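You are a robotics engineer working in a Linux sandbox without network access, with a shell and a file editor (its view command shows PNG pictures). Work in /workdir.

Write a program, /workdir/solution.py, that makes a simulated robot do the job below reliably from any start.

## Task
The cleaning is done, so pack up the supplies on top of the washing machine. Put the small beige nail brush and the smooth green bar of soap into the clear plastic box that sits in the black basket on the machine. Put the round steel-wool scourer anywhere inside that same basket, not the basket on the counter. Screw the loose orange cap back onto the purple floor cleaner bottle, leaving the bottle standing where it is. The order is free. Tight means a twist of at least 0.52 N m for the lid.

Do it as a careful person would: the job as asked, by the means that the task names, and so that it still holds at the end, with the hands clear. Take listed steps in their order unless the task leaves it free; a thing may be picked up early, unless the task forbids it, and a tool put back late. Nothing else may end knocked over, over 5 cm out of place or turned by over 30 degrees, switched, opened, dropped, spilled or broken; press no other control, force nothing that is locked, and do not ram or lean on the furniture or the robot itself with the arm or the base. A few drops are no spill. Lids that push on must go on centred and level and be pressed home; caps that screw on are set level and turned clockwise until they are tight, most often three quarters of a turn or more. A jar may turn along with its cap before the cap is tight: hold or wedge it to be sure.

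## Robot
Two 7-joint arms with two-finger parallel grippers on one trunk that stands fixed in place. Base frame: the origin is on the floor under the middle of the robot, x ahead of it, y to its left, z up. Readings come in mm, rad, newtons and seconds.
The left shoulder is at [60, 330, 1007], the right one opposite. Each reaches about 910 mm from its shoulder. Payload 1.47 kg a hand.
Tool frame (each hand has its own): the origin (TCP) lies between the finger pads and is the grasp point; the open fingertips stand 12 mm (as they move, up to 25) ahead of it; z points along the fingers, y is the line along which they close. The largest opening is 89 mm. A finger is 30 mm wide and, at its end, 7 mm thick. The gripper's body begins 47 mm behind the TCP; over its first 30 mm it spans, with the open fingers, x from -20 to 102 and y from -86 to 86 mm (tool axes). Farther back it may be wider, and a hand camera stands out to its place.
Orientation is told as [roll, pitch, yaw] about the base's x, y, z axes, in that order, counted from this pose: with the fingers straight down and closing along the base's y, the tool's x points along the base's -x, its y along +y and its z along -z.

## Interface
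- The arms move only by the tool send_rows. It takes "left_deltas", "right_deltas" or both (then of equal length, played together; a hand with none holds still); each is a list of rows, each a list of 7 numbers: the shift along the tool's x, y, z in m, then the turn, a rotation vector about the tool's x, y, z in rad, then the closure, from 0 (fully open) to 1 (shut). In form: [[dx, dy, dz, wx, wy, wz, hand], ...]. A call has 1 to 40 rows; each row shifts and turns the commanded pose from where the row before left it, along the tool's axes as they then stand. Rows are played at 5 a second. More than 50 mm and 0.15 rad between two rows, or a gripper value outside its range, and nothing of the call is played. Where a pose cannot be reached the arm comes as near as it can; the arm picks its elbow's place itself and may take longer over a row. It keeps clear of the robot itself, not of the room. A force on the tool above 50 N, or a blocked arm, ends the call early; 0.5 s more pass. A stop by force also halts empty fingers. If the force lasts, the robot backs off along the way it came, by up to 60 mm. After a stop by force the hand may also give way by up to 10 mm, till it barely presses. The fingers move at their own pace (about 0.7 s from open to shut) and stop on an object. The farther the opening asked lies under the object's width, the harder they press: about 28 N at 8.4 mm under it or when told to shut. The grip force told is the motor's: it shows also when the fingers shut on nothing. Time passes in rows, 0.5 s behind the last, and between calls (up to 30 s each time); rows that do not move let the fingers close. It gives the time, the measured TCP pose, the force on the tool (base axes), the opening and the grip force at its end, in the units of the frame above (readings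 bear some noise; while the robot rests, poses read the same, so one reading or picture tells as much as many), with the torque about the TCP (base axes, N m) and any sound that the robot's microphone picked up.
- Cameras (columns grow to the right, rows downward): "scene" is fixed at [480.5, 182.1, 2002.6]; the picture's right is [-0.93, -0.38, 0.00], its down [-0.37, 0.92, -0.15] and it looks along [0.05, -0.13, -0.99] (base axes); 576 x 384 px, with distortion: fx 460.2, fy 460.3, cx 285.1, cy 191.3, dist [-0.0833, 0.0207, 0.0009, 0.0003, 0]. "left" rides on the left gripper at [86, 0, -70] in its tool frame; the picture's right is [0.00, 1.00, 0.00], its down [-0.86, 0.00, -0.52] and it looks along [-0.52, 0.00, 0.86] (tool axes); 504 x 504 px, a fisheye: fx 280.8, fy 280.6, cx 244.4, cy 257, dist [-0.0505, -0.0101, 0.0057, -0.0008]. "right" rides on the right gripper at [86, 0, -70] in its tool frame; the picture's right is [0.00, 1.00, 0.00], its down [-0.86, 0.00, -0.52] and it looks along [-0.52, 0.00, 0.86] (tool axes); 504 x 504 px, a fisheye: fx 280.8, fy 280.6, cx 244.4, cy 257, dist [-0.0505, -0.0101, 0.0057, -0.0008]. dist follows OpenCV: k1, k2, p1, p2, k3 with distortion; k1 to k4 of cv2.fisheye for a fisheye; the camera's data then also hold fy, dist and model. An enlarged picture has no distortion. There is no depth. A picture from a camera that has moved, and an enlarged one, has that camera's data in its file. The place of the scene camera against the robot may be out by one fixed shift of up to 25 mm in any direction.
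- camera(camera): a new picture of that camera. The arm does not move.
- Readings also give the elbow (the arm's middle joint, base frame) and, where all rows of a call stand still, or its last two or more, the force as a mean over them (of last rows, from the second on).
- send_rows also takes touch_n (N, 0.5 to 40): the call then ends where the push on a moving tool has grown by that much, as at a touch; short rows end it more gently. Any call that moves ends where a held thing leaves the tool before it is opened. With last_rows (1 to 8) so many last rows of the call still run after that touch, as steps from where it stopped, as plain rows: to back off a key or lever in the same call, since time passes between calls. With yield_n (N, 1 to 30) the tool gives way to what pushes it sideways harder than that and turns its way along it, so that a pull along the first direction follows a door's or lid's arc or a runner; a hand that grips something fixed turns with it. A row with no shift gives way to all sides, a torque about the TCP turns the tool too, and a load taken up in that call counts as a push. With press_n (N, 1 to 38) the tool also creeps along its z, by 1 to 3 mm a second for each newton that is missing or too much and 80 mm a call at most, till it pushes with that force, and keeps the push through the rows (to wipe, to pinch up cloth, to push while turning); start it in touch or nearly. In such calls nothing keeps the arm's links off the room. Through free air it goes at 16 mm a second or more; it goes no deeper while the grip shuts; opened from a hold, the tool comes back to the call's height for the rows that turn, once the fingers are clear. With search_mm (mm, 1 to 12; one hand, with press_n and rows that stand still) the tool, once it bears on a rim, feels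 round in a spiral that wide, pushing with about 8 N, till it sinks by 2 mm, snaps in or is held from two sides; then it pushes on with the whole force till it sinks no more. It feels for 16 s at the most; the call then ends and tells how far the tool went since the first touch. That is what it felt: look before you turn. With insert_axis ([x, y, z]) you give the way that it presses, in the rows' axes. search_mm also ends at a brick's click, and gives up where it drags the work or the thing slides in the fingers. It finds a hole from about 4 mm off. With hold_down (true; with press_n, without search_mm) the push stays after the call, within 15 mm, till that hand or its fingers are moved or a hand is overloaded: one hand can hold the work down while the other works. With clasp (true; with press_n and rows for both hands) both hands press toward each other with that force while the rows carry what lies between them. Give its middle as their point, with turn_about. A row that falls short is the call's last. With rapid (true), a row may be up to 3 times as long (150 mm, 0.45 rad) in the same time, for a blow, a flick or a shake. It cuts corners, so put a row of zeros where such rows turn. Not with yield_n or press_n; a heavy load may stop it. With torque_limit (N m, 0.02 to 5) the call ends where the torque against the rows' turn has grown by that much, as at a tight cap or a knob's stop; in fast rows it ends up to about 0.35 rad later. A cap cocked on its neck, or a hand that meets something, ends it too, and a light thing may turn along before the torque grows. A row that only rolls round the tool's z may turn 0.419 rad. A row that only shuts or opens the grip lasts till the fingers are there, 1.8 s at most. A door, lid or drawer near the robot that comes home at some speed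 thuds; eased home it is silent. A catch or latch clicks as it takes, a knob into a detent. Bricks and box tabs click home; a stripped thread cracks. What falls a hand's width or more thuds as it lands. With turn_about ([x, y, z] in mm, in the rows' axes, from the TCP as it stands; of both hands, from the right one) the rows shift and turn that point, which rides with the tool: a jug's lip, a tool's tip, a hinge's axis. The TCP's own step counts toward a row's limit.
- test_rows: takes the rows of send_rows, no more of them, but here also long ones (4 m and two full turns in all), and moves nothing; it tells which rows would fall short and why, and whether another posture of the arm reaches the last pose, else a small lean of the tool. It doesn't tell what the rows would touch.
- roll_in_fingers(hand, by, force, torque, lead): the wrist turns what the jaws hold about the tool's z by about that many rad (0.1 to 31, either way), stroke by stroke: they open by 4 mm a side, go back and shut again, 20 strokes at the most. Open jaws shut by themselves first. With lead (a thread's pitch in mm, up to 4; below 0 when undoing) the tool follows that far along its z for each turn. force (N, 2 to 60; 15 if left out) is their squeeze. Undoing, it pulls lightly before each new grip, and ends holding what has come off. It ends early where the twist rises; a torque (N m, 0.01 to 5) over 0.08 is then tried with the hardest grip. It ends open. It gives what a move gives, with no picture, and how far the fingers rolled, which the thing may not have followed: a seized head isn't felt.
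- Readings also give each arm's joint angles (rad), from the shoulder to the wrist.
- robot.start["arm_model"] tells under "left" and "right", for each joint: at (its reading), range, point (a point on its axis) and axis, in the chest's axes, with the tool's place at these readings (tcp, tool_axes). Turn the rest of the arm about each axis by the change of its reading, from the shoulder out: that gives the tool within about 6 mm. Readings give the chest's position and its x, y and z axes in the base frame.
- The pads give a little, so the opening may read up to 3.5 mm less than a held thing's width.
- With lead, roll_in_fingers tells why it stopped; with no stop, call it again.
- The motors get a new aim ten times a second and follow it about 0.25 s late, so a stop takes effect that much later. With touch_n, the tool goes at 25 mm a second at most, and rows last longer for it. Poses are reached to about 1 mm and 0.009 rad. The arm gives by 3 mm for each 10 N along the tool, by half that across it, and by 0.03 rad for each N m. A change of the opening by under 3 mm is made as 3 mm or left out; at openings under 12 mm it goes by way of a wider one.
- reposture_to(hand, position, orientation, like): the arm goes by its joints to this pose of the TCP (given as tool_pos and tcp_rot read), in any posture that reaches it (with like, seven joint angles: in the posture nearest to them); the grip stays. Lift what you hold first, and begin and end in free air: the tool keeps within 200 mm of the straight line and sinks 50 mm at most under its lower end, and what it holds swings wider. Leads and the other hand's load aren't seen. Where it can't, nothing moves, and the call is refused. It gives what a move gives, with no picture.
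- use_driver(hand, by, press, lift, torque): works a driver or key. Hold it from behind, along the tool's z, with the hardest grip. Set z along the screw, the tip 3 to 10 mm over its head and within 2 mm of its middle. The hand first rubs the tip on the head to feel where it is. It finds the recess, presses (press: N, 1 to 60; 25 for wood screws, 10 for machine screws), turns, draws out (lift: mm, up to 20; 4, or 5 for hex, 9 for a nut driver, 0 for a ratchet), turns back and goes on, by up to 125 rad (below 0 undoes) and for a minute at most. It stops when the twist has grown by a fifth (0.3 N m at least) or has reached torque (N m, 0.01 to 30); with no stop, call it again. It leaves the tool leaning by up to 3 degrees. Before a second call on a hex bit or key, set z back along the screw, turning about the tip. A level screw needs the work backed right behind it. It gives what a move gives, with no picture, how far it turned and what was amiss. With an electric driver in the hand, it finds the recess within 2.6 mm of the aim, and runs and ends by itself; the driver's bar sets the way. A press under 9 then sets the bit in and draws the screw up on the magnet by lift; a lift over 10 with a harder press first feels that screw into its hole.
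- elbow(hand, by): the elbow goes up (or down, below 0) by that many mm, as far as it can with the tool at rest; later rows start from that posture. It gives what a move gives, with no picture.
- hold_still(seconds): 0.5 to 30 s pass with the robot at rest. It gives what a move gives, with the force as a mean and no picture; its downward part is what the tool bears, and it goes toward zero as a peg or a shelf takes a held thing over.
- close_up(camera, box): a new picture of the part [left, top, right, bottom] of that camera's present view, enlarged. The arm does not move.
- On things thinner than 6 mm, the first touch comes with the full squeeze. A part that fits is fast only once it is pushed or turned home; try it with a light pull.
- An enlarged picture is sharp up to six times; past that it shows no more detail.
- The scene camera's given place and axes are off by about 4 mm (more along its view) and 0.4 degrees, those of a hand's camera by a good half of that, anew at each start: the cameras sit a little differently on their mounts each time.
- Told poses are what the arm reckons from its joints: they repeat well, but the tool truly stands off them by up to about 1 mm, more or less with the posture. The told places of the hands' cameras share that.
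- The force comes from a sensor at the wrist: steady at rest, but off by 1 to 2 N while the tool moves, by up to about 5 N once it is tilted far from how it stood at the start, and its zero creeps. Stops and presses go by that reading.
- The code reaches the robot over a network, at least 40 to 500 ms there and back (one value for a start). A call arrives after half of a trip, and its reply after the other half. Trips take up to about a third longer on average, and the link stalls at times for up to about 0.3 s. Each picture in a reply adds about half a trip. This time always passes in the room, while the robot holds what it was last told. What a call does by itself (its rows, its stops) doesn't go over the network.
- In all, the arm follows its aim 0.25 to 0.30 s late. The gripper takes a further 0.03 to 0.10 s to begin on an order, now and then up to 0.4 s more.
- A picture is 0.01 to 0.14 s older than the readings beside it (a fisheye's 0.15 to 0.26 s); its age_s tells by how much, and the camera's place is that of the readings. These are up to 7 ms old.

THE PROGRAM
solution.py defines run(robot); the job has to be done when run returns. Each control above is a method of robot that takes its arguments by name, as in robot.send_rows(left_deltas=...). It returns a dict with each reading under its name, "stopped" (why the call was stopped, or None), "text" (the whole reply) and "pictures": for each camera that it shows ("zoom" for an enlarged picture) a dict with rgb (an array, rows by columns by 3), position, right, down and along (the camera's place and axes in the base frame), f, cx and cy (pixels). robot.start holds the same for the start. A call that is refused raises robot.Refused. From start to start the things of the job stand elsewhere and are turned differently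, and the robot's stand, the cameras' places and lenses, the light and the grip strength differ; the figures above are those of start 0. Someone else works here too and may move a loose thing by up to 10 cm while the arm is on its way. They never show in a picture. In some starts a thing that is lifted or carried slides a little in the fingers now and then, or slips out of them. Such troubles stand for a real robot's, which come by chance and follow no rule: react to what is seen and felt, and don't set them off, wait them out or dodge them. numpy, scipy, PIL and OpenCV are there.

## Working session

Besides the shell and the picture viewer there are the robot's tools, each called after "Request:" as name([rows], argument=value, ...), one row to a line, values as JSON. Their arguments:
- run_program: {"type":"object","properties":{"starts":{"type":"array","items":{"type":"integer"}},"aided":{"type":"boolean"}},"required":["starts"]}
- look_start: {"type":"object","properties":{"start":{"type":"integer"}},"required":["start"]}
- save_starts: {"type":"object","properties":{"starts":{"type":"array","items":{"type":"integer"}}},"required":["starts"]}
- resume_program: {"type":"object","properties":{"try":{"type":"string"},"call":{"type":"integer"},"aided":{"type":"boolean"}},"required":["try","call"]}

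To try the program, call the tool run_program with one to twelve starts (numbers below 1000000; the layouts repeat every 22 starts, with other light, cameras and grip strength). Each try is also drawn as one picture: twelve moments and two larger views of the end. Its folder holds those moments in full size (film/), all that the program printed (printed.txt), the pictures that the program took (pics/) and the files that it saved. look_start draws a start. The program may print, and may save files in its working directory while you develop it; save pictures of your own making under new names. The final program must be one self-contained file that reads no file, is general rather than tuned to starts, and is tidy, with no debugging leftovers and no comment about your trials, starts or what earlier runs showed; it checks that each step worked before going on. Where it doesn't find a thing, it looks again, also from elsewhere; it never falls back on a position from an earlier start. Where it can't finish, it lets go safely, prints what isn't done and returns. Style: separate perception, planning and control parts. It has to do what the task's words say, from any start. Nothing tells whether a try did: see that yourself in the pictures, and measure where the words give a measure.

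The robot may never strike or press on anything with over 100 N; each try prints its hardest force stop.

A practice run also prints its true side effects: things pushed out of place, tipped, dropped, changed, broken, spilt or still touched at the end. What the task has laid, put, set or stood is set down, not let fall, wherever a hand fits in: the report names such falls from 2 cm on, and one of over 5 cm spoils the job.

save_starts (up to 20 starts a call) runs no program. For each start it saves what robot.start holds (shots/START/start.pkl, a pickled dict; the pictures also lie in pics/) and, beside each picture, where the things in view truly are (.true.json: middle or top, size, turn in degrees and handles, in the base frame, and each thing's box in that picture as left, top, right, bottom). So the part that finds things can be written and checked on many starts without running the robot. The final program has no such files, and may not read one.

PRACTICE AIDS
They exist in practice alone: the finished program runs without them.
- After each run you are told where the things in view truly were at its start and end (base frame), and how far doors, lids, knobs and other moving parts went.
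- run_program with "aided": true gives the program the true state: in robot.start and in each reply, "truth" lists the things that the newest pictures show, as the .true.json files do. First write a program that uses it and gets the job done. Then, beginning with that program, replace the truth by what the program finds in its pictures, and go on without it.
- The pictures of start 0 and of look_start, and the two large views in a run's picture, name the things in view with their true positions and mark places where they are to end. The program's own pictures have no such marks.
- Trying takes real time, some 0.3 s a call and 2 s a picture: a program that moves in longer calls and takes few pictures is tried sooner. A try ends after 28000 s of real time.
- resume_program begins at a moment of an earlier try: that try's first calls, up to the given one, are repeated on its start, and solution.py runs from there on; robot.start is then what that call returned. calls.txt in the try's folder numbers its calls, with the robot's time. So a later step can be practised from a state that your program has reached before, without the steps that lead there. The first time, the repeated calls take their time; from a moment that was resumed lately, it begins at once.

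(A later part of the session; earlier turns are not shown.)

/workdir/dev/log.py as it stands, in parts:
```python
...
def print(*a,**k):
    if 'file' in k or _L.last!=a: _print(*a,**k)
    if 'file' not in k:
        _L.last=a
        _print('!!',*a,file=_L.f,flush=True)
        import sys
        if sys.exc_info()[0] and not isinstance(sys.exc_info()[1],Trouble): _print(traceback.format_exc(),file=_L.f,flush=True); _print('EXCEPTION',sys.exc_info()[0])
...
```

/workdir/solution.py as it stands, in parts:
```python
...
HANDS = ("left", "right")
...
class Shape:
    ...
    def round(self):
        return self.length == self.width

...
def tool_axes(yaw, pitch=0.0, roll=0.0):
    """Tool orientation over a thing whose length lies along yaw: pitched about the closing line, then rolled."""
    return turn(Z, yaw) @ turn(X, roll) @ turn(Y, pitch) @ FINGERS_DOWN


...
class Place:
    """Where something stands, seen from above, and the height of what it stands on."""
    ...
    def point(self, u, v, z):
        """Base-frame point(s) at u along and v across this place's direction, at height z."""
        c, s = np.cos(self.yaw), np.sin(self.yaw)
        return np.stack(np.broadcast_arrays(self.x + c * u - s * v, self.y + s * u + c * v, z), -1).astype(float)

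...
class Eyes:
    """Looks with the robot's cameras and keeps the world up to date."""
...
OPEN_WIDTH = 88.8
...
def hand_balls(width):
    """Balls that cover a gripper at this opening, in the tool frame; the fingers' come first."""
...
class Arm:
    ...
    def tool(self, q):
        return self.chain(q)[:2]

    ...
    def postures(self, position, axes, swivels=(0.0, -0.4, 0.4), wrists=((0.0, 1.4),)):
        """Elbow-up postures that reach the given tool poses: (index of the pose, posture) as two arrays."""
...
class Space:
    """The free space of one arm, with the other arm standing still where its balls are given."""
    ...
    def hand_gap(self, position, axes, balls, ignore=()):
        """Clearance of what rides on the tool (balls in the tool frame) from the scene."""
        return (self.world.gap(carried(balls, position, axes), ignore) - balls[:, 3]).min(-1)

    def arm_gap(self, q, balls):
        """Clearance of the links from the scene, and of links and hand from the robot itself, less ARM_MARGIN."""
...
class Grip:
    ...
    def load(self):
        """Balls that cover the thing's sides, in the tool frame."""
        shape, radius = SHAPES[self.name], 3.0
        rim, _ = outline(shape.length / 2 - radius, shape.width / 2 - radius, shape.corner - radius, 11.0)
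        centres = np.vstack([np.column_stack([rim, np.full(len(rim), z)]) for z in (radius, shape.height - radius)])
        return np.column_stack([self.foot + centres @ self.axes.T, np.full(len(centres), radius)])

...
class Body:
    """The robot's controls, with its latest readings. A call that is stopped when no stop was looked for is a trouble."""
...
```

View /workdir/runs/038_start1017/film.png

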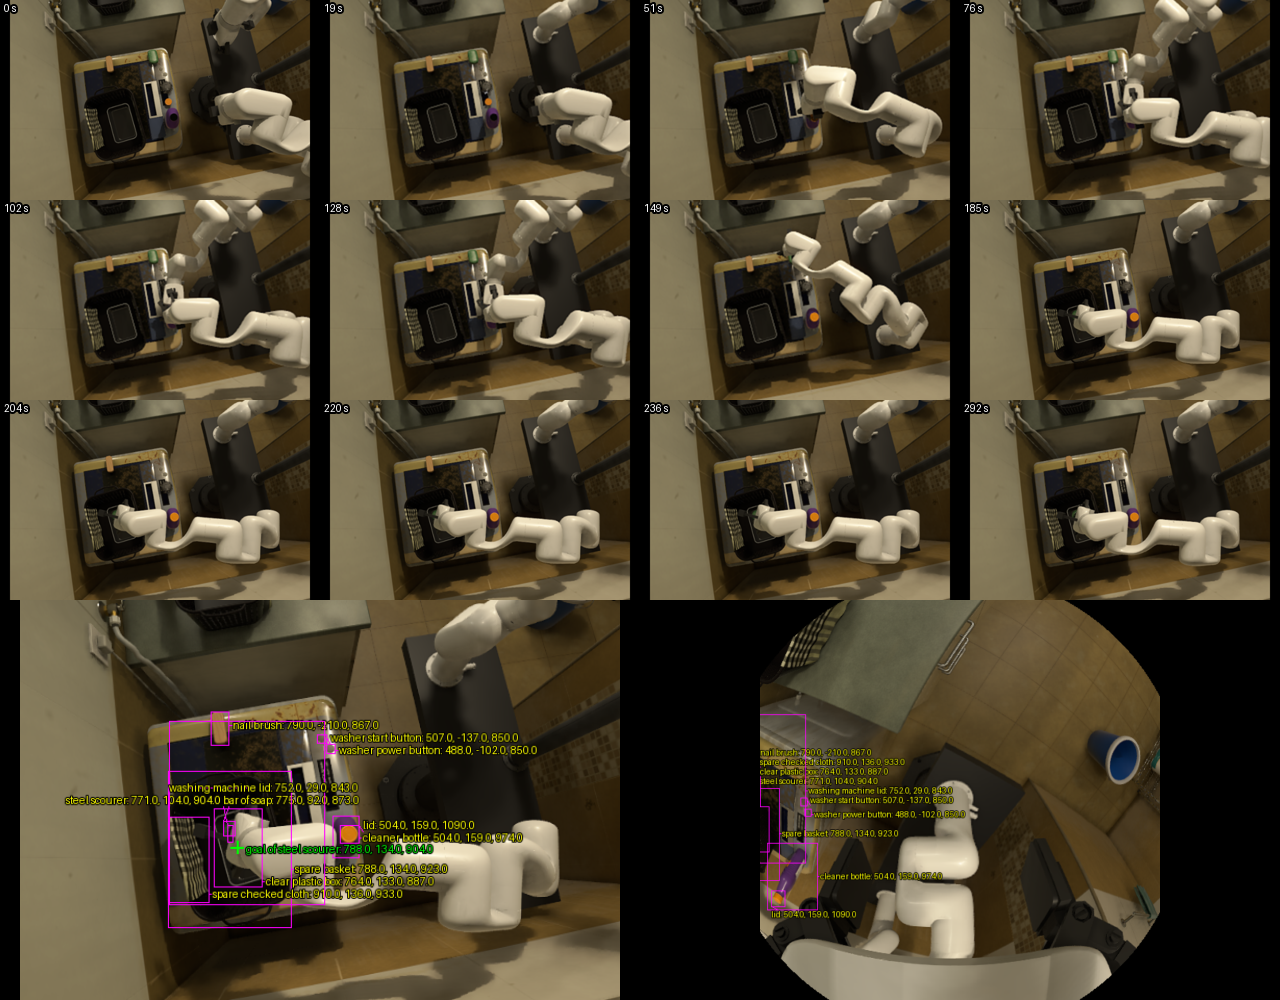

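```bash
cd /workdir; cat src/e2_world.py; grep -n "def plan_rests" -A32 src/e3_carry.py
```

```text
# ======================================================================================
# Planning: obstacles and free moves
# ======================================================================================

ARM_MARGIN = 14.0       # always kept round the arm's links
HAND_MARGIN = 30.0      # kept round the hand and its load on moves through free air


@dataclass
class World:
    """What is known of the scene."""
    machine: Place
    box: Place = None
    basket: Place = None     # its v axis points to the side where the cloth hangs
    bottle: Place = None
    things: dict = field(default_factory=dict)

    def in_basket(self, points):
        return outline_distance(*self.basket.local(points), *BASKET_RIM_HALF, BASKET_CORNER) < 0

    def in_box(self, points):
        return outline_distance(*self.box.local(points), *BOX_FLOOR_HALF, BOX_CORNER) < 0

    def support_z(self, point):
        """The height of what a thing would lie on here."""
        if self.basket and self.in_basket(point):
            return BOX_FLOOR_Z
        u, v = self.machine.local(point)
        return BAR_Z if BAR_START < u < BAR_END and abs(v) < BAR_HALF_LENGTH else TOP_Z

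    def taken(self, name, place):
        """Whether another thing is known to lie at a place on the machine."""
        others = [other for key, other in self.things.items() if key != name and abs(other.z - place.z) < 7]
        return not (self.basket and self.in_basket(place.xy)) and any(apart(other, place) < 33 for other in others)

    def neighbours(self, name):
        """The other things that lie within a hand's span of one."""
        return [key for key, other in self.things.items() if key != name and apart(other, self.things[name]) < 130]

    def things_under(self, z):
        """The things that something set down at this height would lie on top of."""
        return [name for name, place in self.things.items() if place.z + SHAPES[name].height < z + 6]

    def move_box(self, box):
        """Take a new place for the box; the basket goes with it, and so does what lies in it if it has clearly moved."""
        def along(place):
            x, y, _ = moved_with((place.point(0, 0, 0), np.eye(3)), self.box, box)[0]
            return replace(place, x=x, y=y, yaw=place.yaw + twist(self.box, box))

        if apart(self.box, box) > 12:
            self.things.update({name: along(place) for name, place in self.things.items() if self.in_basket(place.xy)})
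        self.basket, self.box = along(self.basket), box

    def room_gap(self, points):
        """Distance from the walls, the counter beside the machine and the robot's camera mast."""
        u, v = self.machine.local(points)
        walls = np.minimum(MACHINE_HALF[0] + BACK_GAP - u, MACHINE_HALF[1] + SIDE_GAP - v)
        counter = np.maximum(np.maximum(v + MACHINE_HALF[1] + COUNTER_GAP, -MACHINE_HALF[0] - u), points[..., 2] - COUNTER_Z)
        return np.minimum(np.minimum(walls, counter), np.hypot(points[..., 0] + 150, points[..., 1]) - 60)

    def top_gap(self, points):
        """Distance from the machine; while the tall things on it are not found, it counts as that much higher."""
        height = TOP_Z if self.bottle and self.basket else NECK_Z
        return np.maximum(outline_distance(*self.machine.local(points), *MACHINE_HALF, 30.0), points[..., 2] - height)

    def basket_gap(self, points):
        u, v = self.basket.local(points)
        z = points[..., 2]
        wall = tub_wall_gap(u, v, z, BASKET_FLOOR_Z, BASKET_RIM_Z, BASKET_FLOOR_HALF, BASKET_RIM_HALF, BASKET_CORNER) - 4
        wall -= CLOTH_BULGE * ((v > 0) & (np.abs(u) < CLOTH_HALF_LENGTH))
        handle_middle = (BASKET_HANDLE_REACH + BASKET_RIM_HALF[0]) / 2
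        handles = np.maximum(outline_distance(np.abs(u) - handle_middle, v, BASKET_HANDLE_REACH - handle_middle, 62, 10),
                             np.abs(z - BASKET_RIM_Z + 8) - 10)
        return np.minimum(wall, handles)

    def box_gap(self, points):
        u, v = self.box.local(points)
        floor_half = np.add(BOX_FLOOR_HALF, 2)
        return tub_wall_gap(u, v, points[..., 2], BOX_FLOOR_Z, BOX_RIM_Z, floor_half, BOX_RIM_HALF, BOX_CORNER) - 2

    def bottle_gap(self, points):
        u, v = self.bottle.local(points)
        height = points[..., 2] - TOP_Z
        half_u, half_v = (np.interp(height, BOTTLE_PROFILE[:, 0], BOTTLE_PROFILE[:, k]) for k in (1, 2))
        return above_or_beside(outline_distance(u, v, half_u, half_v, 0.9 * half_v), points[..., 2] - NECK_Z - 6)

    def thing_gap(self, name, points):
        place, shape = self.things[name], SHAPES[name]
        beside = outline_distance(*place.local(points), shape.length / 2, shape.width / 2, shape.corner)
        return above_or_beside(beside, points[..., 2] - place.z - shape.height)

    def gap(self, points, ignore=()):
        """Distance of points from the nearest obstacle that is not named in ignore."""
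        gap = self.room_gap(points)
        if "top" not in ignore:
            gap = np.minimum(gap, self.top_gap(points))
        low = points[..., 2] < NECK_Z + 120
        near, gaps = points[low], [gap[low]]
        for name, measure in (("basket", self.basket_gap), ("box", self.box_gap), ("bottle", self.bottle_gap)):
            if getattr(self, name) is not None and name not in ignore:
                gaps.append(measure(near))
        gaps += [self.thing_gap(name, near) for name in self.things if name not in ignore]
        gap[low] = np.min(gaps, 0)
        return gap


def above_or_beside(beside, above):
    return np.hypot(np.maximum(beside, 0), np.maximum(above, 0)) + np.minimum(np.maximum(beside, above), 0)


def tub_wall_gap(u, v, z, floor_z, rim_z, floor_half, rim_half, corner):
    """Distance from the middle of the flaring wall of an open tub."""
    half_u, half_v = (np.interp(z, (floor_z, rim_z), (floor_half[k], rim_half[k])) for k in (0, 1))
    return np.hypot(outline_distance(u, v, half_u, half_v, corner), np.maximum(z - rim_z, 0))


def carried(balls, position, axes):
    """Base-frame centres of tool-frame balls at the given tool poses."""
    return position[..., None, :] + balls[:, :3] @ np.swapaxes(axes, -1, -2)


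def ball_gap(centres, radii, other_centres, other_radii):
    """Least distance between two sets of balls."""
    squared = ((centres ** 2).sum(-1)[..., :, None] + (other_centres ** 2).sum(-1)[..., None, :]
               - 2 * centres @ np.swapaxes(other_centres, -1, -2))
    return (np.sqrt(np.maximum(squared, 0)) - radii[:, None] - other_radii).min((-1, -2))


def coarse(balls):
    """Fewer and larger balls for checks of the robot against itself."""
    small = balls[balls[:, 3] < 8][::7] + (0, 0, 0, 9)
    return np.vstack([small, balls[balls[:, 3] >= 8]])


class Space:
    """The free space of one arm, with the other arm standing still where its balls are given."""

    def __init__(self, world, arm, other_balls=None):
        self.world, self.arm, self.other = world, arm, other_balls

    def hand_gap(self, position, axes, balls, ignore=()):
        """Clearance of what rides on the tool (balls in the tool frame) from the scene."""
        return (self.world.gap(carried(balls, position, axes), ignore) - balls[:, 3]).min(-1)

    def arm_gap(self, q, balls):
        """Clearance of the links from the scene, and of links and hand from the robot itself, less ARM_MARGIN."""
        link, radii = self.arm.ball_link, ARM_BALLS[:, 4]
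        links, balls = self.arm.balls(q), coarse(balls)
        hand = carried(balls, *self.arm.tool(q))
        moving, inner, outer = link > 1, link < 3, link > 5
        gap = (self.world.gap(links[..., moving, :]) - radii[moving]).min(-1)
        gap = np.minimum(gap, ball_gap(hand, balls[:, 3], links[..., link < 6, :], radii[link < 6]) + 8)
        gap = np.minimum(gap, ball_gap(links[..., outer, :], radii[outer], links[..., inner, :], radii[inner]))
        own, own_radii = np.concatenate([links[..., moving, :], hand], -2), np.r_[radii[moving], balls[:, 3]]
        if self.other is not None:
            gap = np.minimum(gap, ball_gap(own, own_radii, self.other[:, :3], self.other[:, 3]))
        return gap - ARM_MARGIN


class Router:
    """Finds straight joint moves through free air from one posture to another. A load is carried low, and over the machine."""

    def __init__(self, space, start, goal, balls, loaded):
        self.space, self.balls, self.loaded = space, balls, loaded
        self.ends = np.array([start, goal])
        self.end_slack = self.slack(self.ends)

    def slack(self, q):
        """Room to spare for the hand, for the links, and before a load would hang beyond the machine's edge."""
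        position, axes = self.space.arm.tool(q)
        inside = -outline_distance(*self.space.world.machine.local(position), *MACHINE_HALF, 30.0)
        return np.stack([self.space.hand_gap(position, axes, self.balls) - HAND_MARGIN, self.space.arm_gap(q, self.balls) - 6,
                         inside - 30 if self.loaded else np.zeros(len(q))], -1)

    def clear(self, q):
        """Which postures are free; next to an end that is itself tight, less room will do."""
        least = self.end_slack[:, None] + 25 * joint_distance(self.ends[:, None], q)[..., None]
        return np.all(self.slack(q) >= np.minimum(least.min(0), 0) - 3, -1)

    def line(self, a, b):
        return np.linspace(a, b, int(np.ceil(np.abs(b - a) @ (700, 700, 450, 500, 280, 280, 110) / 22)) + 2)

    def free(self, a, b):
        q = self.line(a, b)
        return bool(self.clear(q[::6]).all() and self.clear(q).all())

    def route(self):
        """The postures to go through after the start, or None."""
        start, goal = self.ends
        if self.free(start, goal):
            return self.legs([start, goal])
        ways = [self.shortened(way) for way in itertools.islice(self.ways(), 12)]
        return self.legs(min(ways, key=self.cost)) if ways else None

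    def cost(self, way):
        heights = self.space.arm.tool(np.linspace(way[:-1], way[1:], 8))[0][..., 2]
        return joint_distance(way[:-1], way[1:]).sum() + self.loaded * heights.max() / 100

    def ways(self, attempts=300):
        """Grow a tree of free moves from each end, and yield a way whenever the trees meet."""
        start, goal = self.ends
        random = np.random.default_rng(0)
        trees = [[[start]], [[goal]]]       # each node is the way to it from its tree's root
        for attempt in range(attempts):
            tree, other = trees[attempt % 2], trees[1 - attempt % 2]
            target = start + random.uniform(-0.1, 1.1, 7) * (goal - start)
            target = np.clip(target + random.normal(size=7) * (0.3, 0.3, 0.2, 0.4, 0.3, 0.3, 0.4), *self.space.arm.limits.T)
            way = min(tree, key=lambda way: joint_distance(way[-1], target))
            q = self.line(way[-1], target)[:50]
            steps = np.argmin(np.r_[self.clear(q), False]) * 3 // 4
            if steps >= 2:
                way = way + [q[steps]]
                tree.append(way)
                link = min(other, key=lambda link: joint_distance(link[-1], way[-1]))
                if self.free(way[-1], link[-1]):
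                    yield link + way[::-1] if attempt % 2 else way + link[::-1]

    def shortened(self, way):
        """The same way without the postures that can be left out."""
        kept = [0]
        while kept[-1] < len(way) - 1:
            at = kept[-1]
            kept.append(next(k for k in range(len(way) - 1, at, -1) if k == at + 1 or self.free(way[at], way[k])))
        return np.array(way)[kept]

    def legs(self, way):
        """The way's postures after the first, with more put in where the tool would bow or dip more than the arm allows."""
        postures = []
        for a, b in zip(way[:-1], way[1:]):
            tool = self.space.arm.tool(np.linspace(a, b, 12))[0]
            bow = np.linalg.norm(tool - np.linspace(tool[0], tool[-1], 12), axis=1).max()
            dip = tool[[0, -1], 2].min() - tool[:, 2].min()
            postures += self.legs([a, (a + b) / 2, b]) if bow > 130 or dip > 30 else [b]
        return postures


def joint_distance(a, b):
    return np.linalg.norm((b - a) * (1.5, 1.5, 1.0, 1.2, 0.8, 0.8, 0.3), axis=-1)
320:def plan_rests(space):
321-    """Ways to hold the hand high up beside its shoulder, out of the other arm's way and the scene camera's."""
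322-    bearings = -space.arm.side * np.radians((60, 45, 30, 15, 0, -10, -20, -30))
323-    position = Place(*space.arm.shoulder[:2]).point(270 * np.cos(bearings), 270 * np.sin(bearings), 1290.0)
324-    return airy_reaches(space, position, tool_axes(bearings + np.pi))
325-
326-
327-def plan_lookouts(space, point, now):
328-    """Ways to aim the hand's camera at a point from high above, the nearest first."""
329-    axes = tool_axes(np.arange(8) * np.pi / 4)
330-    reaches = airy_reaches(space, point - axes @ (CAMERA_IN_TOOL + 480 * CAMERA_SIGHT), axes)
331-    return sorted(reaches, key=lambda reach: joint_distance(now, reach.entry))
332-
333-
334-def plan_inspections(space, point, now):
335-    """Ways to look down at a point from three sides, best first. The hand keeps its axes, so its camera's errors stay alike."""
336-    height, yaw = np.array(list(itertools.product((260, 340, 420), np.arange(12) * np.pi / 6))).T
337-    axes, balls = tool_axes(yaw, 0.35), hand_balls(OPEN_WIDTH)
338-    eyes = np.array([point + np.outer(height, Z) + turn(Z, yaw) @ side for side in ((0, -85, 0), (110, 0, 0), (0, 85, 0))])
339-    hidden = (space.world.gap(np.linspace(point, eyes, 16)[3:], ["top"]).min(0) < 15).sum(0)
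340-    positions = eyes - axes @ CAMERA_IN_TOOL
341-    index, q = space.arm.postures(positions[0], axes)
342-    if not len(q):
343-        return []
344-    path, good = space.arm.trace(q, [(position[index], axes[index]) for position in positions[1:]], step=40.0)
345-    good &= (space.hand_gap(*space.arm.tool(path), balls).min(1) > HAND_MARGIN) & (space.arm_gap(path, balls).min(1) > 0)
346-    cost = 2 * hidden[index] + height[index] / 100 + 0.5 * joint_distance(now, q) + np.abs(q[:, 2])
347-    reaches = [Reach(q[k], [(position[index[k]], axes[index[k]]) for position in positions], path[k, -1], cost[k])
348-               for k in np.flatnonzero(good)]
349-    return sorted(reaches, key=lambda reach: reach.cost)
```

```bash
cd /workdir; cat dev/log.py; cat src/d3_eyes.py; cat runs/038_start1017/calls.txt | cut -c1-160 | sed -n 1,40p
```

```text
# ---- dev logging (not part of the final program)
import pickle, time as _time, traceback
np.set_printoptions(precision=1, suppress=True, linewidth=200)
_NAMES={'soap':'bar of soap','brush':'nail brush','scourer':'steel scourer','cap':'lid','box':'clear box','basket':'spare basket','bottle':'cleaner bottle'}
class _L:
    f=None; truth={}; n=0; t=0; pics=[]; st=None; moves=[]; job=None; last=None
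def _log(*a):
    print(*a,file=_L.f,flush=True)
def _err(name,p):
    t=_L.truth.get(_NAMES[name])
    if p is None: return 'None'
    s='(%.0f %.0f %.0f)'%(p.x,p.y,np.degrees(p.yaw))
    if t is None: return s
    c=t.get('centre',t.get('top'))
    return s+' err (%.0f %.0f %.0f)%s'%(p.x-c[0],p.y-c[1],0 if name in('cap','scourer') else np.degrees(wrap(p.yaw-np.radians(t['yaw']),np.pi)),' tilt %s z %.0f'%(t.get('tilt'),c[2]))
def _note(r):
    for t in r.get('truth') or []:
        o=_L.truth.get(t['name']); _L.truth[t['name']]=t
        if o and t['name'] in _NAMES.values() and _L.job:
            a,b=(np.array(x.get('centre',x.get('top'))) for x in(o,t)); n=[k for k in _NAMES if _NAMES[k]==t['name']][0]
            if np.linalg.norm(a-b)>6 and (n not in SHAPES or n in _L.job.world.things and a[2]<880 and b[2]<880): _log('  ** MOVED',n,a,b,o.get('yaw'),t.get('yaw'),t.get('tilt'))
class _Rob:
    def __init__(s,r): s.r=r; s.start=r.start; s.Refused=r.Refused; _note(r.start)
    def __getattr__(s,c):
        def f(**k):
            try: r=getattr(s.r,c)(**k)
            except s.Refused as e: _log('  REFUSED',c,e,k.get('hand'),np.round(k.get('like',0),2).tolist()); raise
            _L.n+=1; _note(r); _L.t=r.get('time_s',_L.t)
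            if c in('camera','close_up'):
                _L.pics.append(dict(n=_L.n,c=c,k=k,truth=r.get('truth'),st=_L.st))
                if r['stopped']: _log('  pic stopped',r['stopped'])
                return r
            _L.st={a:b for a,b in r.items() if a not in('pictures','truth')}; _L.moves.append(dict(n=_L.n,c=c,k=k,st=_L.st))
            h=k.get('hand') or ('left' if 'left_deltas' in k else 'right')
            o={a:b for a,b in k.items() if a in('touch_n','press_n','search_mm','torque_limit')}
            _log('  #%d t%.0f %s %s %s'%(_L.n,_L.t,c[:6],h[0],o or ''),np.array(r[h+'_tool_pos']),'w',r[h+'_gripper_width'],r[h+'_finger_force'],'F',r[h+'_wrist_force'],r[h+'_ft_torque'][2],(r['stopped'] or '').replace('the force on the tool changed by as much as was asked','TOUCH').split('; the commanded')[0][:150],*[l for l in r['text'].split('\n') if l.startswith(('fingers','strokes','sound'))or 'first touch' in l])
            return r
        return f
def _trace(cls,name,show=None):
    g=getattr(cls,name) if cls else globals()[name]
    def f(*a,**k):
        t=_time.process_time()
        if not show: _log(name.upper(),*[x if isinstance(x,str) or isinstance(x,list) and x and isinstance(x[0],str) else '%s %.0f'%(x.name,np.degrees(np.arcsin(x.axes[2,0]))) if isinstance(x,Grip) else x if isinstance(x,float) else '' for x in a[1:]])
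        r=g(*a,**k)
        if show: _log('   ',name,show(r,*a),'%.1fs'%(_time.process_time()-t) if _time.process_time()-t>1 else '')
        return r
    setattr(cls,name,f) if cls else globals().__setitem__(name,f)
def _held(r,e,h,g):
    p,R=e.body.pose(h); t=_L.truth.get(_NAMES[g.name]); s='%s change %s %.1f shift %.1f'%(g.name,r.foot-g.foot,np.degrees(rotation_between(g.axes,r.axes)[1]),e.cameras[h].shift[0])
    return s+(' err %s tilt %s'%(r.middle-R.T@(np.array(t['centre'])-p),t.get('tilt')) if t else '')
for _n in('pick','place','hold_bottle','seat_cap','tighten_cap','recover','rest'): _trace(Hands,_n)
_trace(Job,'seek')
_trace(Eyes,'find',lambda r,e,c,n,b=0:'%s by %s #%d %s'%(n,c.name,_L.n,_err(n,getattr(e.world,n) if n in('box','bottle') else e.world.things[n]) if r>b else 'NOT FOUND'))
_trace(Eyes,'check_grip',_held)
_trace(Eyes,'check_bottle',lambda r,e:_err('bottle',e.world.bottle))
_trace(Eyes,'aim_cap',lambda r,e,h,g:'%s %s'%(r,_L.truth.get('lid',{}).get('tilt')))
_trace(Eyes,'cap_on_neck',lambda r,e,h:'%s %s'%(r,_L.truth.get('lid')))
_trace(Hands,'wind',lambda r,*a:'%.2f %.2f'%r)
for _n in('fit_thing','fit_scourer','fit_held','fit_level'): _trace(None,_n,lambda r,*a:'%.2f %s'%(r[0],'(%.0f %.0f)'%(r[1].x,r[1].y) if isinstance(r[1],Place) else ''))
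_trace(None,'plan_grip',lambda r,sp,n,*a:'%s %s %s'%(n,sp.arm.hand,r and '%.0f'%np.degrees(np.arcsin(r.axes[2,0]))))
def _lie(name,p):
    t=_L.truth.get(_NAMES[name]); s='pitch %.0f roll %.0f yaw %.0f z %.0f'%(*np.degrees([p.pitch,p.roll,p.yaw]),p.z)
    return s+(' err %s tilt %.0f true %s'%((p.point(0,0,p.z+SHAPES[name].height/2)-t['centre']).round(),np.degrees(np.arccos(np.cos(p.pitch)*np.cos(p.roll))),t.get('tilt')) if t else '')
_trace(None,'fit_tumbled',lambda r,v,n,g:'%s %d views #%d share %.2f %s'%(n,len(v),_L.n,r[0],_lie(n,r[1])))
_trace(Job,'set_aside'); _trace(Hands,'push'); _trace(None,'plan_pushes',lambda r,sp,n,*a:'%s %s %d %s'%(n,sp.arm.hand,len(r),r and (r[0].stops[1][0],r[0].stops[2][0],r[0].stops[2][1][:,2].round(2).tolist()))); _trace(Hands,'inspect',lambda r,*a:'done')
_travel=Hands.travel
def _tr(s,hand,reaches):
    try: return _travel(s,hand,reaches)
    except NoWay:
        _log('  NOWAY',hand,len(reaches)); import dataclasses
        pickle.dump(dict(world=dataclasses.asdict(s.world),st={a:b for a,b in s.body.readings.items() if a not in('pictures','truth')},grips={h:vars(g) for h,g in s.grips.items()},hand=hand,reaches=[vars(r) for r in reaches]),open('noway_%d.pkl'%_L.n,'wb')); raise
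Hands.travel=_tr
_work=Job.work
def _w(s): _L.job=s; return _work(s)
Job.work=_w
_run=run
_print=print
def print(*a,**k):
    if 'file' in k or _L.last!=a: _print(*a,**k)
    if 'file' not in k:
        _L.last=a
        _print('!!',*a,file=_L.f,flush=True)
        import sys
        if sys.exc_info()[0] and not isinstance(sys.exc_info()[1],Trouble): _print(traceback.format_exc(),file=_L.f,flush=True); _print('EXCEPTION',sys.exc_info()[0])
def run(robot):
    _L.f=open('log.txt','w'); _L.truth={}; _L.job=None; _L.n=0; _L.pics=[]; _L.moves=[]; _L.st={a:b for a,b in robot.start.items() if a not in('pictures','truth')}
    try: _run(_Rob(robot))
    finally:
        pickle.dump(_L.pics,open('meta.pkl','wb')); pickle.dump(_L.moves,open('moves.pkl','wb')); _print('calls',_L.n,'time',_L.t)


# ======================================================================================
# Perception: keeping track of the scene
# ======================================================================================

SURE = 1.3      # a thing that shows this many times as clearly as it must is not looked for any farther


class Camera:
    """One camera with its latest whole view, and what has been learnt of its shift (in its own axes) and its tint."""

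    def __init__(self, body, name):
        self.body, self.name = body, name
        self.shift, self.tint = np.zeros(3), np.zeros(2)
        self.view = View(body.readings["pictures"][name])

    def look(self):
        self.view = View(self.body.call("camera", camera=self.name)["pictures"][self.name], self.shift, self.tint)

    def close_up(self, point, radius):
        """An enlarged view of a ball round a point, or the whole view if the point is not well inside it."""
        if self.view.margin(point) < 12:
            return self.view
        middle, half = self.view.project(point), max(radius * self.view.scale(point), 32)
        box = np.clip([middle - half, middle + half], 0, self.view.size - 1).astype(int).ravel().tolist()
        return View(self.body.call("close_up", camera=self.name, box=box)["pictures"]["zoom"], self.shift, self.tint)

    def close_up_of(self, name, place):
        shape = SHAPES[name]
        return self.close_up(place.point(0, 0, place.z + shape.height / 2), shape.length / 2 + 32)

    def surer(self, known, seen):
        """The place to keep: the distant scene camera overrules what is known only where something has clearly moved."""
        unmoved = known is not None and apart(known, seen) < 14 and abs(twist(known, seen)) < 0.25
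        return known if self.name == "scene" and unmoved else seen


class Eyes:
    """Looks with the robot's cameras and keeps the world up to date."""

    def __init__(self, body):
        self.body = body
        self.cameras = {name: Camera(body, name) for name in CAMERAS}
        self.world = World(self.calibrate())
        self.doubted = set()    # the things that may lie any way up

    def calibrate(self):
        """Find the machine, and by it each camera's tint and the scene camera's shift against the robot."""
        for camera in self.cameras.values():
            score, rough = locate_machine(camera.view, Place(550, 0), 550, np.radians(np.arange(-90, 91, 4)), 10.0)
            if score > 0.25:
                break
        else:
            raise Trouble("the washing machine is not to be seen")
        rough = locate_machine(camera.view, rough, 50, np.radians(np.arange(-3, 3.5, 0.5)), 4.0)[1]
        fits = {name: locate_machine(camera.view, rough, 50, [0.0], 4.0) for name, camera in self.cameras.items()}
        for name, camera in self.cameras.items():
            camera.tint = colour_cast(camera.view, fits[name][1])
        trust = [1e-4 if name == "scene" else max(score - 0.15, 0) for name, (score, _) in fits.items()]
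        middle = np.average([place.xy for _, place in fits.values()], 0, trust)
        scene = self.cameras["scene"]
        scene.shift = scene.view.axes[:, :2] @ (middle - fits["scene"][1].xy)
        return Place(*middle, rough.yaw)

    def nearest_cameras(self):
        middle = self.world.machine.point(0, 0, TOP_Z)
        return [*sorted(HANDS, key=lambda hand: np.linalg.norm(self.body.pose(hand)[0] - middle)), "scene"]

    def missing(self, names, cameras=None):
        """Look with the cameras in turn for all that is named, till it is found for sure; gives what none of them shows."""
        clarity = dict.fromkeys(names, 0.0)
        for camera in map(self.cameras.get, cameras or self.nearest_cameras()):
            doubtful = [name for name in names if clarity[name] < SURE]
            if doubtful:
                camera.look()
                clarity.update({name: self.find(camera, name, clarity[name]) for name in doubtful})
        return [name for name in names if not clarity[name]]

    def find(self, camera, name, to_beat=0.0):
        """Look for something in a camera's latest view; gives how clearly it has been seen so far, or zero."""
        if name in SHAPES:
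            return self.find_thing(camera, name, to_beat) or self.confirm_thing(camera, name)
        return SURE * (self.find_box(camera) if name == "box" else self.find_bottle(camera))

    def find_box(self, camera):
        """The farther from its known place the box seems to be, the more of its rim has to show."""
        world, known = self.world, self.world.box
        searches = [(known, 130, np.arange(-32, 33, 4))] if known else []
        for near, reach, yaws in searches + [(world.machine, 330, np.arange(0, 180, 4))]:
            guesses = [known] * (near is known) + spot_box(camera.view, near, reach, np.radians(yaws), 4)
            share, box = max((fit_box(camera.view, guess) for guess in guesses), key=lambda fit: fit[0], default=(0.0, None))
            if share > (0.78 if near is not known else 0.55 if apart(known, box) > 25 else 0.35):
                if known:
                    world.move_box(camera.surer(known, box))
                else:
                    world.box, world.basket = box, locate_basket(camera.view, box)
                return True
        return False

    def find_bottle(self, camera):
        world, known = self.world, self.world.bottle
        fits = [fit_bottle([camera.view], known)] if known else []
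        share, guess = max(fits + [locate_bottle([camera.view], world.machine, 400)], key=lambda fit: fit[0])
        if share > 0.2:
            share, guess = fit_bottle([camera.close_up(guess.point(0, 0, TOP_Z + 130), 150)], guess, (0.0, 0.3, -0.3))
        if share > 0.35:
            world.bottle = camera.surer(known, guess)
        return share > 0.35 or (share > 0.25 and known is not None and apart(known, guess) < 15)

    def check_bottle(self):
        """Measure the bottle from two sides: with both hands' cameras or, where one has no view of it, with the scene camera."""
        if not self.missing(["bottle"]):
            for pair in itertools.combinations([self.cameras[name] for name in (*HANDS, "scene")], 2):
                for camera in pair:
                    camera.look()
                share, bottle = fit_bottle([camera.view for camera in pair], self.world.bottle, (0.0, 0.2, -0.2))
                if share > 0.28:
                    self.world.bottle = bottle
                    return
        raise Trouble("the bottle is no longer there")

    def find_thing(self, camera, name, to_beat):
        world, known, doubted = self.world, self.world.things.get(name), name in self.doubted
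        count, least_score, least_share = (6, 0.0, 0.15) if name == "scourer" else (4, 0.2, 0.5) if doubted else (2, 0.35, 0.5)
        hard_to_spot = known and (name == "scourer" or not known.upright or known.z != world.support_z(known.xy))
        for near, reach in ([(known, 130)] if known else []) + [(world.machine, 400)]:
            spots = spot_thing(camera.view, world, name, near, reach, count)
            guesses = [replace(place, z=world.support_z(place.xy)) for score, place in spots if score > least_score]
            for guess in [known] * bool(hard_to_spot and near is known and not doubted) + guesses:
                view = camera.close_up_of(name, guess)
                if name == "scourer":
                    share, place = fit_scourer(view, guess, 30) if view.scale(guess.point(0, 0, guess.z)) > 0.9 else (0.0, guess)
                else:
                    share, place = fit_tumbled([view], name, guess) if doubted else fit_thing(view, name, guess)
                if share / least_share > max(to_beat, 1) and (doubted or not world.taken(name, place)):
                    world.things[name], to_beat = camera.surer(known, place), share / least_share
                    if to_beat > SURE or (known and apart(known, place) < 25):
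                        return to_beat
        return to_beat

    def note_lie(self, name, views):
        """Tell how a thing lies by close views of it from several sides."""
        guess = self.world.things.pop(name)
        share, place = fit_tumbled(views, name, replace(guess, z=self.world.support_z(guess.xy)))
        if share < 0.4:
            raise Trouble(f"what looked like the {name} is something else")
        self.world.things[name] = place

    def confirm_thing(self, camera, name):
        """Less will show that a thing still lies where it was: in glare its edges alone, and a part of one that has tumbled."""
        known = self.world.things.get(name)
        if known is None or name == "scourer":
            return 0.0
        view = camera.close_up_of(name, known)
        for by_colour, least_share in [(False, 0.6)] + [(True, 0.35)] * (not known.upright):
            share, place = fit_thing(view, name, known, by_colour)
            if share > least_share and apart(known, place) < 12:
                self.world.things[name] = camera.surer(known, place)
                return 1.0
        return 0.0

    def check_grip(self, hand, grip):
        """How a thing now sits in the fingers, by the hand's latest view; as they centre it, it shows that camera's shift too."""
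        if grip.name in ("scourer", "cap"):
            return grip
        camera = self.cameras[hand]
        share, seen = fit_held(camera.view, grip, *self.body.pose(hand))
        if share < 0.3:
            return grip
        aside = np.clip(camera.shift[0] - seen.middle[1], -5, 5) - camera.shift[0]
        camera.shift[0] += aside
        camera.view.eye += aside * camera.view.axes[0]
        seen = replace(seen, foot=seen.foot - seen.middle[1] * Y)
        slid = np.linalg.norm(seen.middle - grip.middle) > 2.5 or np.linalg.norm(rotation_between(grip.axes, seen.axes)) > 0.08
        return seen if slid else grip

    def aim_cap(self, hand, grip):
        """Where to bring the held cap; seeing it and the bottle's mouth in one view cancels that camera's own errors."""
        camera, (foot, axes) = self.cameras[hand], grip.thing_pose(*self.body.pose(hand))
        mouth = self.world.bottle.point(0, 0, TOP_Z + MOUTH_HEIGHT)
        rim = outline(MOUTH_RADIUS, MOUTH_RADIUS, MOUTH_RADIUS, 1.5)[0] @ np.eye(2, 3)
        camera.look()
        cap_share, cap_shift = fit_level(camera.close_up(foot + 12 * axes[:, 2], 40), foot + skin("cap") @ axes.T)
        mouth_share, mouth_shift = fit_level(camera.close_up(mouth, 40), mouth + rim)
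        return (mouth + mouth_shift * (mouth_share > 0.3) - cap_shift * (cap_share > 0.3))[:2]

    def cap_on_neck(self, name):
        """Where a camera shows the cap on the bottle's neck, or None."""
        camera, neck = self.cameras[name], replace(self.world.bottle, z=NECK_Z - CAP_SINK)
        camera.look()
        share, place = fit_thing(camera.close_up_of("cap", neck), "cap", neck)
        return place if share > 0.45 and apart(place, neck) < 15 else None
1 0.8 s camera
2 1.6 s camera
3 2.2 s close_up
4 2.8 s close_up
5 3.4 s close_up
6 3.9 s close_up
7 4.4 s close_up
8 5.1 s close_up
9 5.6 s close_up
10 6.1 s close_up
11 6.6 s close_up
12 7.1 s close_up
13 7.7 s camera
14 8.2 s close_up
15 8.7 s close_up
16 9.2 s camera
17 9.7 s close_up
18 19.4 s reposture_to
19 21.2 s send_rows
20 23.9 s reposture_to
21 24.3 s camera
22 24.8 s close_up
23 25.3 s close_up
24 27.3 s send_rows
25 27.5 s camera
26 28.0 s close_up
27 28.5 s close_up
28 29.7 s send_rows
29 32.8 s send_rows
30 34.4 s send_rows
31 37.2 s send_rows
32 43.8 s reposture_to
33 45.5 s reposture_to
34 45.8 s camera
35 46.3 s close_up
36 47.9 s send_rows
37 51.0 s reposture_to
38 53.0 s reposture_to
39 54.6 s reposture_to
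40 57.1 s reposture_to
```

```bash
cd /workdir; grep -n "def airy_reaches" -A16 src/e3_carry.py; cat src/e1_kinematics.py | sed -n 60,148p; sed -n 40,94p runs/038_start1017/calls.txt | tr '\n' ';'; ls runs/038_start1017/pics | head -5; cat runs/038_start1017/pics/$(ls runs/038_start1017/pics | grep json | tail -1)
```

```text
311:def airy_reaches(space, position, axes):
312-    """Postures for those of the given tool poses that leave an open hand plenty of room, in their order."""
313-    _, q = space.arm.postures(position, axes, (0.0,))
314-    balls = hand_balls(OPEN_WIDTH)
315-    if len(q):
316-        q = q[(space.hand_gap(*space.arm.tool(q), balls) > 55) & (space.arm_gap(q, balls) > 4)]
317-    return [Reach(posture, [], posture) for posture in q]
318-
319-
320-def plan_rests(space):
321-    """Ways to hold the hand high up beside its shoulder, out of the other arm's way and the scene camera's."""
322-    bearings = -space.arm.side * np.radians((60, 45, 30, 15, 0, -10, -20, -30))
323-    position = Place(*space.arm.shoulder[:2]).point(270 * np.cos(bearings), 270 * np.sin(bearings), 1290.0)
324-    return airy_reaches(space, position, tool_axes(bearings + np.pi))
325-
326-
327-def plan_lookouts(space, point, now):
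        self.ball_link = ARM_BALLS[:, 0].astype(int)
        self.ball_home = self.shoulder + ARM_BALLS[:, 1:4] * (1, self.side, 1)

    def links(self, q):
        """Rotation and shift of each link, from the fixed base out to the hand."""
        spin = [np.broadcast_to(np.eye(3), q.shape[:-1] + (3, 3))]
        shift = [np.zeros(q.shape[:-1] + (3,))]
        for joint in range(7):
            spin.append(spin[-1] @ turn(self.axes[joint], q[..., joint]))
            shift.append(shift[-1] + (spin[-2] - spin[-1]) @ self.points[joint])
        return np.stack(spin, -3), np.stack(shift, -2)

    def chain(self, q):
        """TCP, tool orientation, and a point on and the direction of each joint's axis."""
        spin, shift = self.links(q)
        points = np.einsum("...kij,kj->...ki", spin[..., :7, :, :], self.points) + shift[..., :7, :]
        axes = np.einsum("...kij,kj->...ki", spin[..., :7, :, :], self.axes)
        return spin[..., 7, :, :] @ self.tcp + shift[..., 7, :], spin[..., 7, :, :] @ self.tool_frame, points, axes

    def tool(self, q):
        return self.chain(q)[:2]

    def balls(self, q):
        """Centres of the balls that cover the arm up to its wrist."""
        spin, shift = self.links(q)
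        return np.einsum("...kij,kj->...ki", spin[..., self.ball_link, :, :], self.ball_home) + shift[..., self.ball_link, :]

    def cover(self, q, gripper):
        """Balls (centre, radius) that cover the arm in one posture, and the gripper's balls on it."""
        gripper = coarse(gripper)
        centres = np.vstack([self.balls(q), carried(gripper, *self.tool(q))])
        return np.column_stack([centres, np.r_[ARM_BALLS[:, 4], gripper[:, 3]]])

    def follow(self, q, position, axes, steps=4, hold_swivel=False):
        """Least joint motion from postures q (n, 7) to tool poses, as the arm itself follows rows."""
        q = q.copy()
        for step in range(steps + 1):
            tcp, frame, points, directions = self.chain(q)
            error = np.hstack([(position - tcp) / 300, rotation_between(frame, axes)])
            if step == steps:
                break
            jacobian = np.concatenate([np.cross(directions, tcp[:, None] - points) / 300, directions], 2)
            if hold_swivel:
                jacobian[:, 2] = 0
            gram = np.swapaxes(jacobian, 1, 2) @ jacobian + 1e-4 * np.eye(6)
            change = (jacobian @ np.linalg.solve(gram, error[..., None]))[..., 0]
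            q += change / np.maximum(1, np.abs(change).max(1, keepdims=True) / 0.5)
        return q, np.abs(error).max(1) < 2e-3

    def allowed(self, q):
        return np.all((q > self.limits[:, 0]) & (q < self.limits[:, 1]), -1)

    def postures(self, position, axes, swivels=(0.0, -0.4, 0.4), wrists=((0.0, 1.4),)):
        """Elbow-up postures that reach the given tool poses: (index of the pose, posture) as two arrays."""
        options = np.array([(swivel, *wrist) for swivel in swivels for wrist in wrists])
        index = np.repeat(np.arange(len(position)), len(options))
        options = np.tile(options, (len(position), 1))
        wrist = (position - 247 * axes[..., 2] - self.shoulder)[index]
        near = np.linalg.norm(wrist, axis=1) < 730
        index, options, wrist = index[near], options[near], wrist[near]
        if not len(index):
            return index, np.zeros((0, 7))
        q = np.zeros((len(index), 7))
        q[:, 0] = self.side * np.arctan2(wrist[:, 1], wrist[:, 0]) - 0.7 * options[:, 0]
        q[:, 1], q[:, 3] = 0.3, 1.4
        q[:, [2, 4, 5]] = options
        _, frame, _, directions = self.chain(q)
        wanted = axes[index][..., 0]
        q[:, 6] = np.arctan2((np.cross(frame[..., 0], wanted) * directions[:, 6]).sum(1), (frame[..., 0] * wanted).sum(1))
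        q, reached = self.follow(q, position[index], axes[index], steps=14, hold_swivel=True)
        q = wrap(q)
        good = reached & self.allowed(q)
        return index[good], q[good]

    def trace(self, q, stops, step=22.0):
        """Postures (n, samples, 7) along straight tool paths through stops, and which paths the arm can follow."""
        position, axes = self.tool(q)
        path, good = [q], np.ones(len(q), bool)
        for end, end_axes in stops:
            spin = rotation_between(axes, end_axes)
            count = int(np.ceil(max(np.linalg.norm(end - position, axis=-1).max() / step,
                                    np.linalg.norm(spin, axis=-1).max() / 0.15, 1)))
            for share in np.arange(1, count + 1) / count:
                q, reached = self.follow(q, position + share * (end - position),
                                         Rotation.from_rotvec(share * spin).as_matrix() @ axes, steps=3)
                good &= reached & self.allowed(q)
                path.append(q)
            position, axes = end, end_axes
        return np.stack(path, 1), good
40 57.1 s reposture_to;41 57.4 s camera;42 57.9 s close_up;43 58.3 s camera;44 58.7 s camera;45 62.9 s send_rows;46 64.3 s send_rows;47 66.3 s send_rows;48 66.6 s camera;49 67.0 s close_up;50 67.5 s close_up;51 69.8 s send_rows;52 72.8 s send_rows;53 74.2 s send_rows;54 76.0 s send_rows;55 78.3 s send_rows;56 79.9 s send_rows;57 81.1 s send_rows;58 83.0 s send_rows;59 84.9 s send_rows;60 86.8 s send_rows;61 88.6 s send_rows;62 90.3 s send_rows;63 91.7 s send_rows;64 95.2 s send_rows;65 96.8 s send_rows;66 98.1 s send_rows;67 99.9 s send_rows;68 101.7 s send_rows;69 103.5 s send_rows;70 105.4 s send_rows;71 107.1 s send_rows;72 108.8 s send_rows;73 112.2 s send_rows;74 113.8 s send_rows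;75 115.0 s send_rows;76 116.8 s send_rows;77 118.6 s send_rows;78 120.0 s send_rows;79 121.4 s send_rows;80 122.5 s send_rows;81 124.3 s send_rows;82 126.1 s send_rows;83 128.3 s send_rows;84 130.5 s send_rows;85 130.8 s camera;86 131.5 s close_up;87 137.2 s reposture_to;88 140.7 s reposture_to;89 142.8 s reposture_to;90 144.4 s reposture_to;91 144.7 s camera;92 145.2 s close_up;93 146.8 s send_rows;94 148.9 s send_rows;000_left.json
000_left.png
000_right.json
000_right.png
000_scene.json
{"position": [791.1, 106.2, 1192.8], "right": [-0.4084, -0.9055, 0.1149], "down": [-0.903, 0.4192, 0.0944], "along": [-0.1336, -0.0652, -0.9889], "f": 979.2, "cx": 336.7, "cy": 292.9, "age_s": 0.218}
```

Request:
save_starts(starts=[1017,1016,1023])

```text
shots/1017: start.pkl, pics/000_scene.true.json, pics/000_right.true.json, pics/000_left.true.json
shots/1016: start.pkl, pics/000_scene.true.json, pics/000_right.true.json, pics/000_left.true.json
shots/1023: start.pkl, pics/000_scene.true.json, pics/000_right.true.json, pics/000_left.true.json
```

```bash
cd /workdir; export OMP_NUM_THREADS=1; cat > dev/d50.py <<'EOF'
import sys,pickle; sys.path.insert(0,'/workdir')
from solution import *
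np.set_printoptions(precision=1,suppress=True,linewidth=200)
class R: pass
for n in sys.argv[1:]:
    r=R(); r.start=pickle.load(open(f'/workdir/shots/{n}/start.pkl','rb'))
    b=Body(r); e=Eyes(b); w=e.world
    print(n,'machine',round(w.machine.x),round(w.machine.y),round(np.degrees(w.machine.yaw),1),'chest',r.start['chest position'])
    w.bottle=Place(505,158,1.4); w.box=Place(764,133,1.7); w.basket=Place(788,134,1.7-np.pi)
    for h in HANDS:
        sp=Space(w,b.arms[h],None)
        bearings = -sp.arm.side * np.radians((60, 45, 30, 15, 0, -10, -20, -30))
        position = Place(*sp.arm.shoulder[:2]).point(270 * np.cos(bearings), 270 * np.sin(bearings), 1290.0)
        i,q=sp.arm.postures(position,tool_axes(bearings+np.pi),(0.0,))
        balls=hand_balls(OPEN_WIDTH)
        print(h,i,sp.hand_gap(*sp.arm.tool(q),balls),sp.arm_gap(q,balls))
EOF
python3 dev/d50.py 1017 1016 1023 5
```

```text
1017 machine 722 17 0.5 chest [-0.1, 0.1, 1007.0]
left [0 1 2 3 4 5 6 7] [-184.5 -126.2  -69.    -9.1   61.1  107.2  154.5  201.5] [-140.6  -97.2  -64.3  -24.1    3.7   -5.9  -12.7  -16.3]
right [0 1 2 3 4 5 6 7] [193.5 149.8 147.4 147.4 147.4 147.4 147.4 147.4] [28. 28. 28. 28. 28. 28. 28. 28.]
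1016 machine 624 18 0.5 chest [0.2, -0.0, 1007.0]
left [0 1 2 3 4 5 6 7] [-182.5 -124.1  -66.9   -7.1   63.2  109.3  156.6  203.6] [-138.3  -94.9  -62.1  -21.9    5.7   -3.9  -10.6  -14.2]
right [0 1 2 3 4 5 6 7] [147.4 147.4 147.4 147.4 147.4 147.4 147.4 147.4] [27.9 27.9 27.9 27.9 27.9 27.9 27.9 27.9]
1023 machine 624 19 0.0 chest [0.0, -0.0, 1007.0]
left [0 1 2 3 4 5 6 7] [-178.1 -120.5  -62.8   -3.3   66.8  112.9  160.1  207.2] [-133.7  -90.8  -57.5  -17.6   12.2    2.5   -4.4   -8.2]
right [0 1 2 3 4 5 6 7] [147.4 147.4 147.4 147.4 147.4 147.4 147.4 147.4] [27.8 27.8 27.8 27.8 27.8 27.8 27.8 27.8]
5 machine 724 20 0.0 chest [-0.1, -0.0, 1007.1]
left [0 1 2 3 4 5 6 7] [-177.8 -120.1  -62.4   -3.    67.2  113.2  160.5  207.6] [-133.4  -90.5  -57.1  -17.2   12.6    2.8   -4.1   -7.9]
right [0 1 2 3 4 5 6 7] [190.6 147.4 147.4 147.4 147.4 147.4 147.4 147.4] [28. 28. 28. 28. 28. 28. 28. 28.]
```

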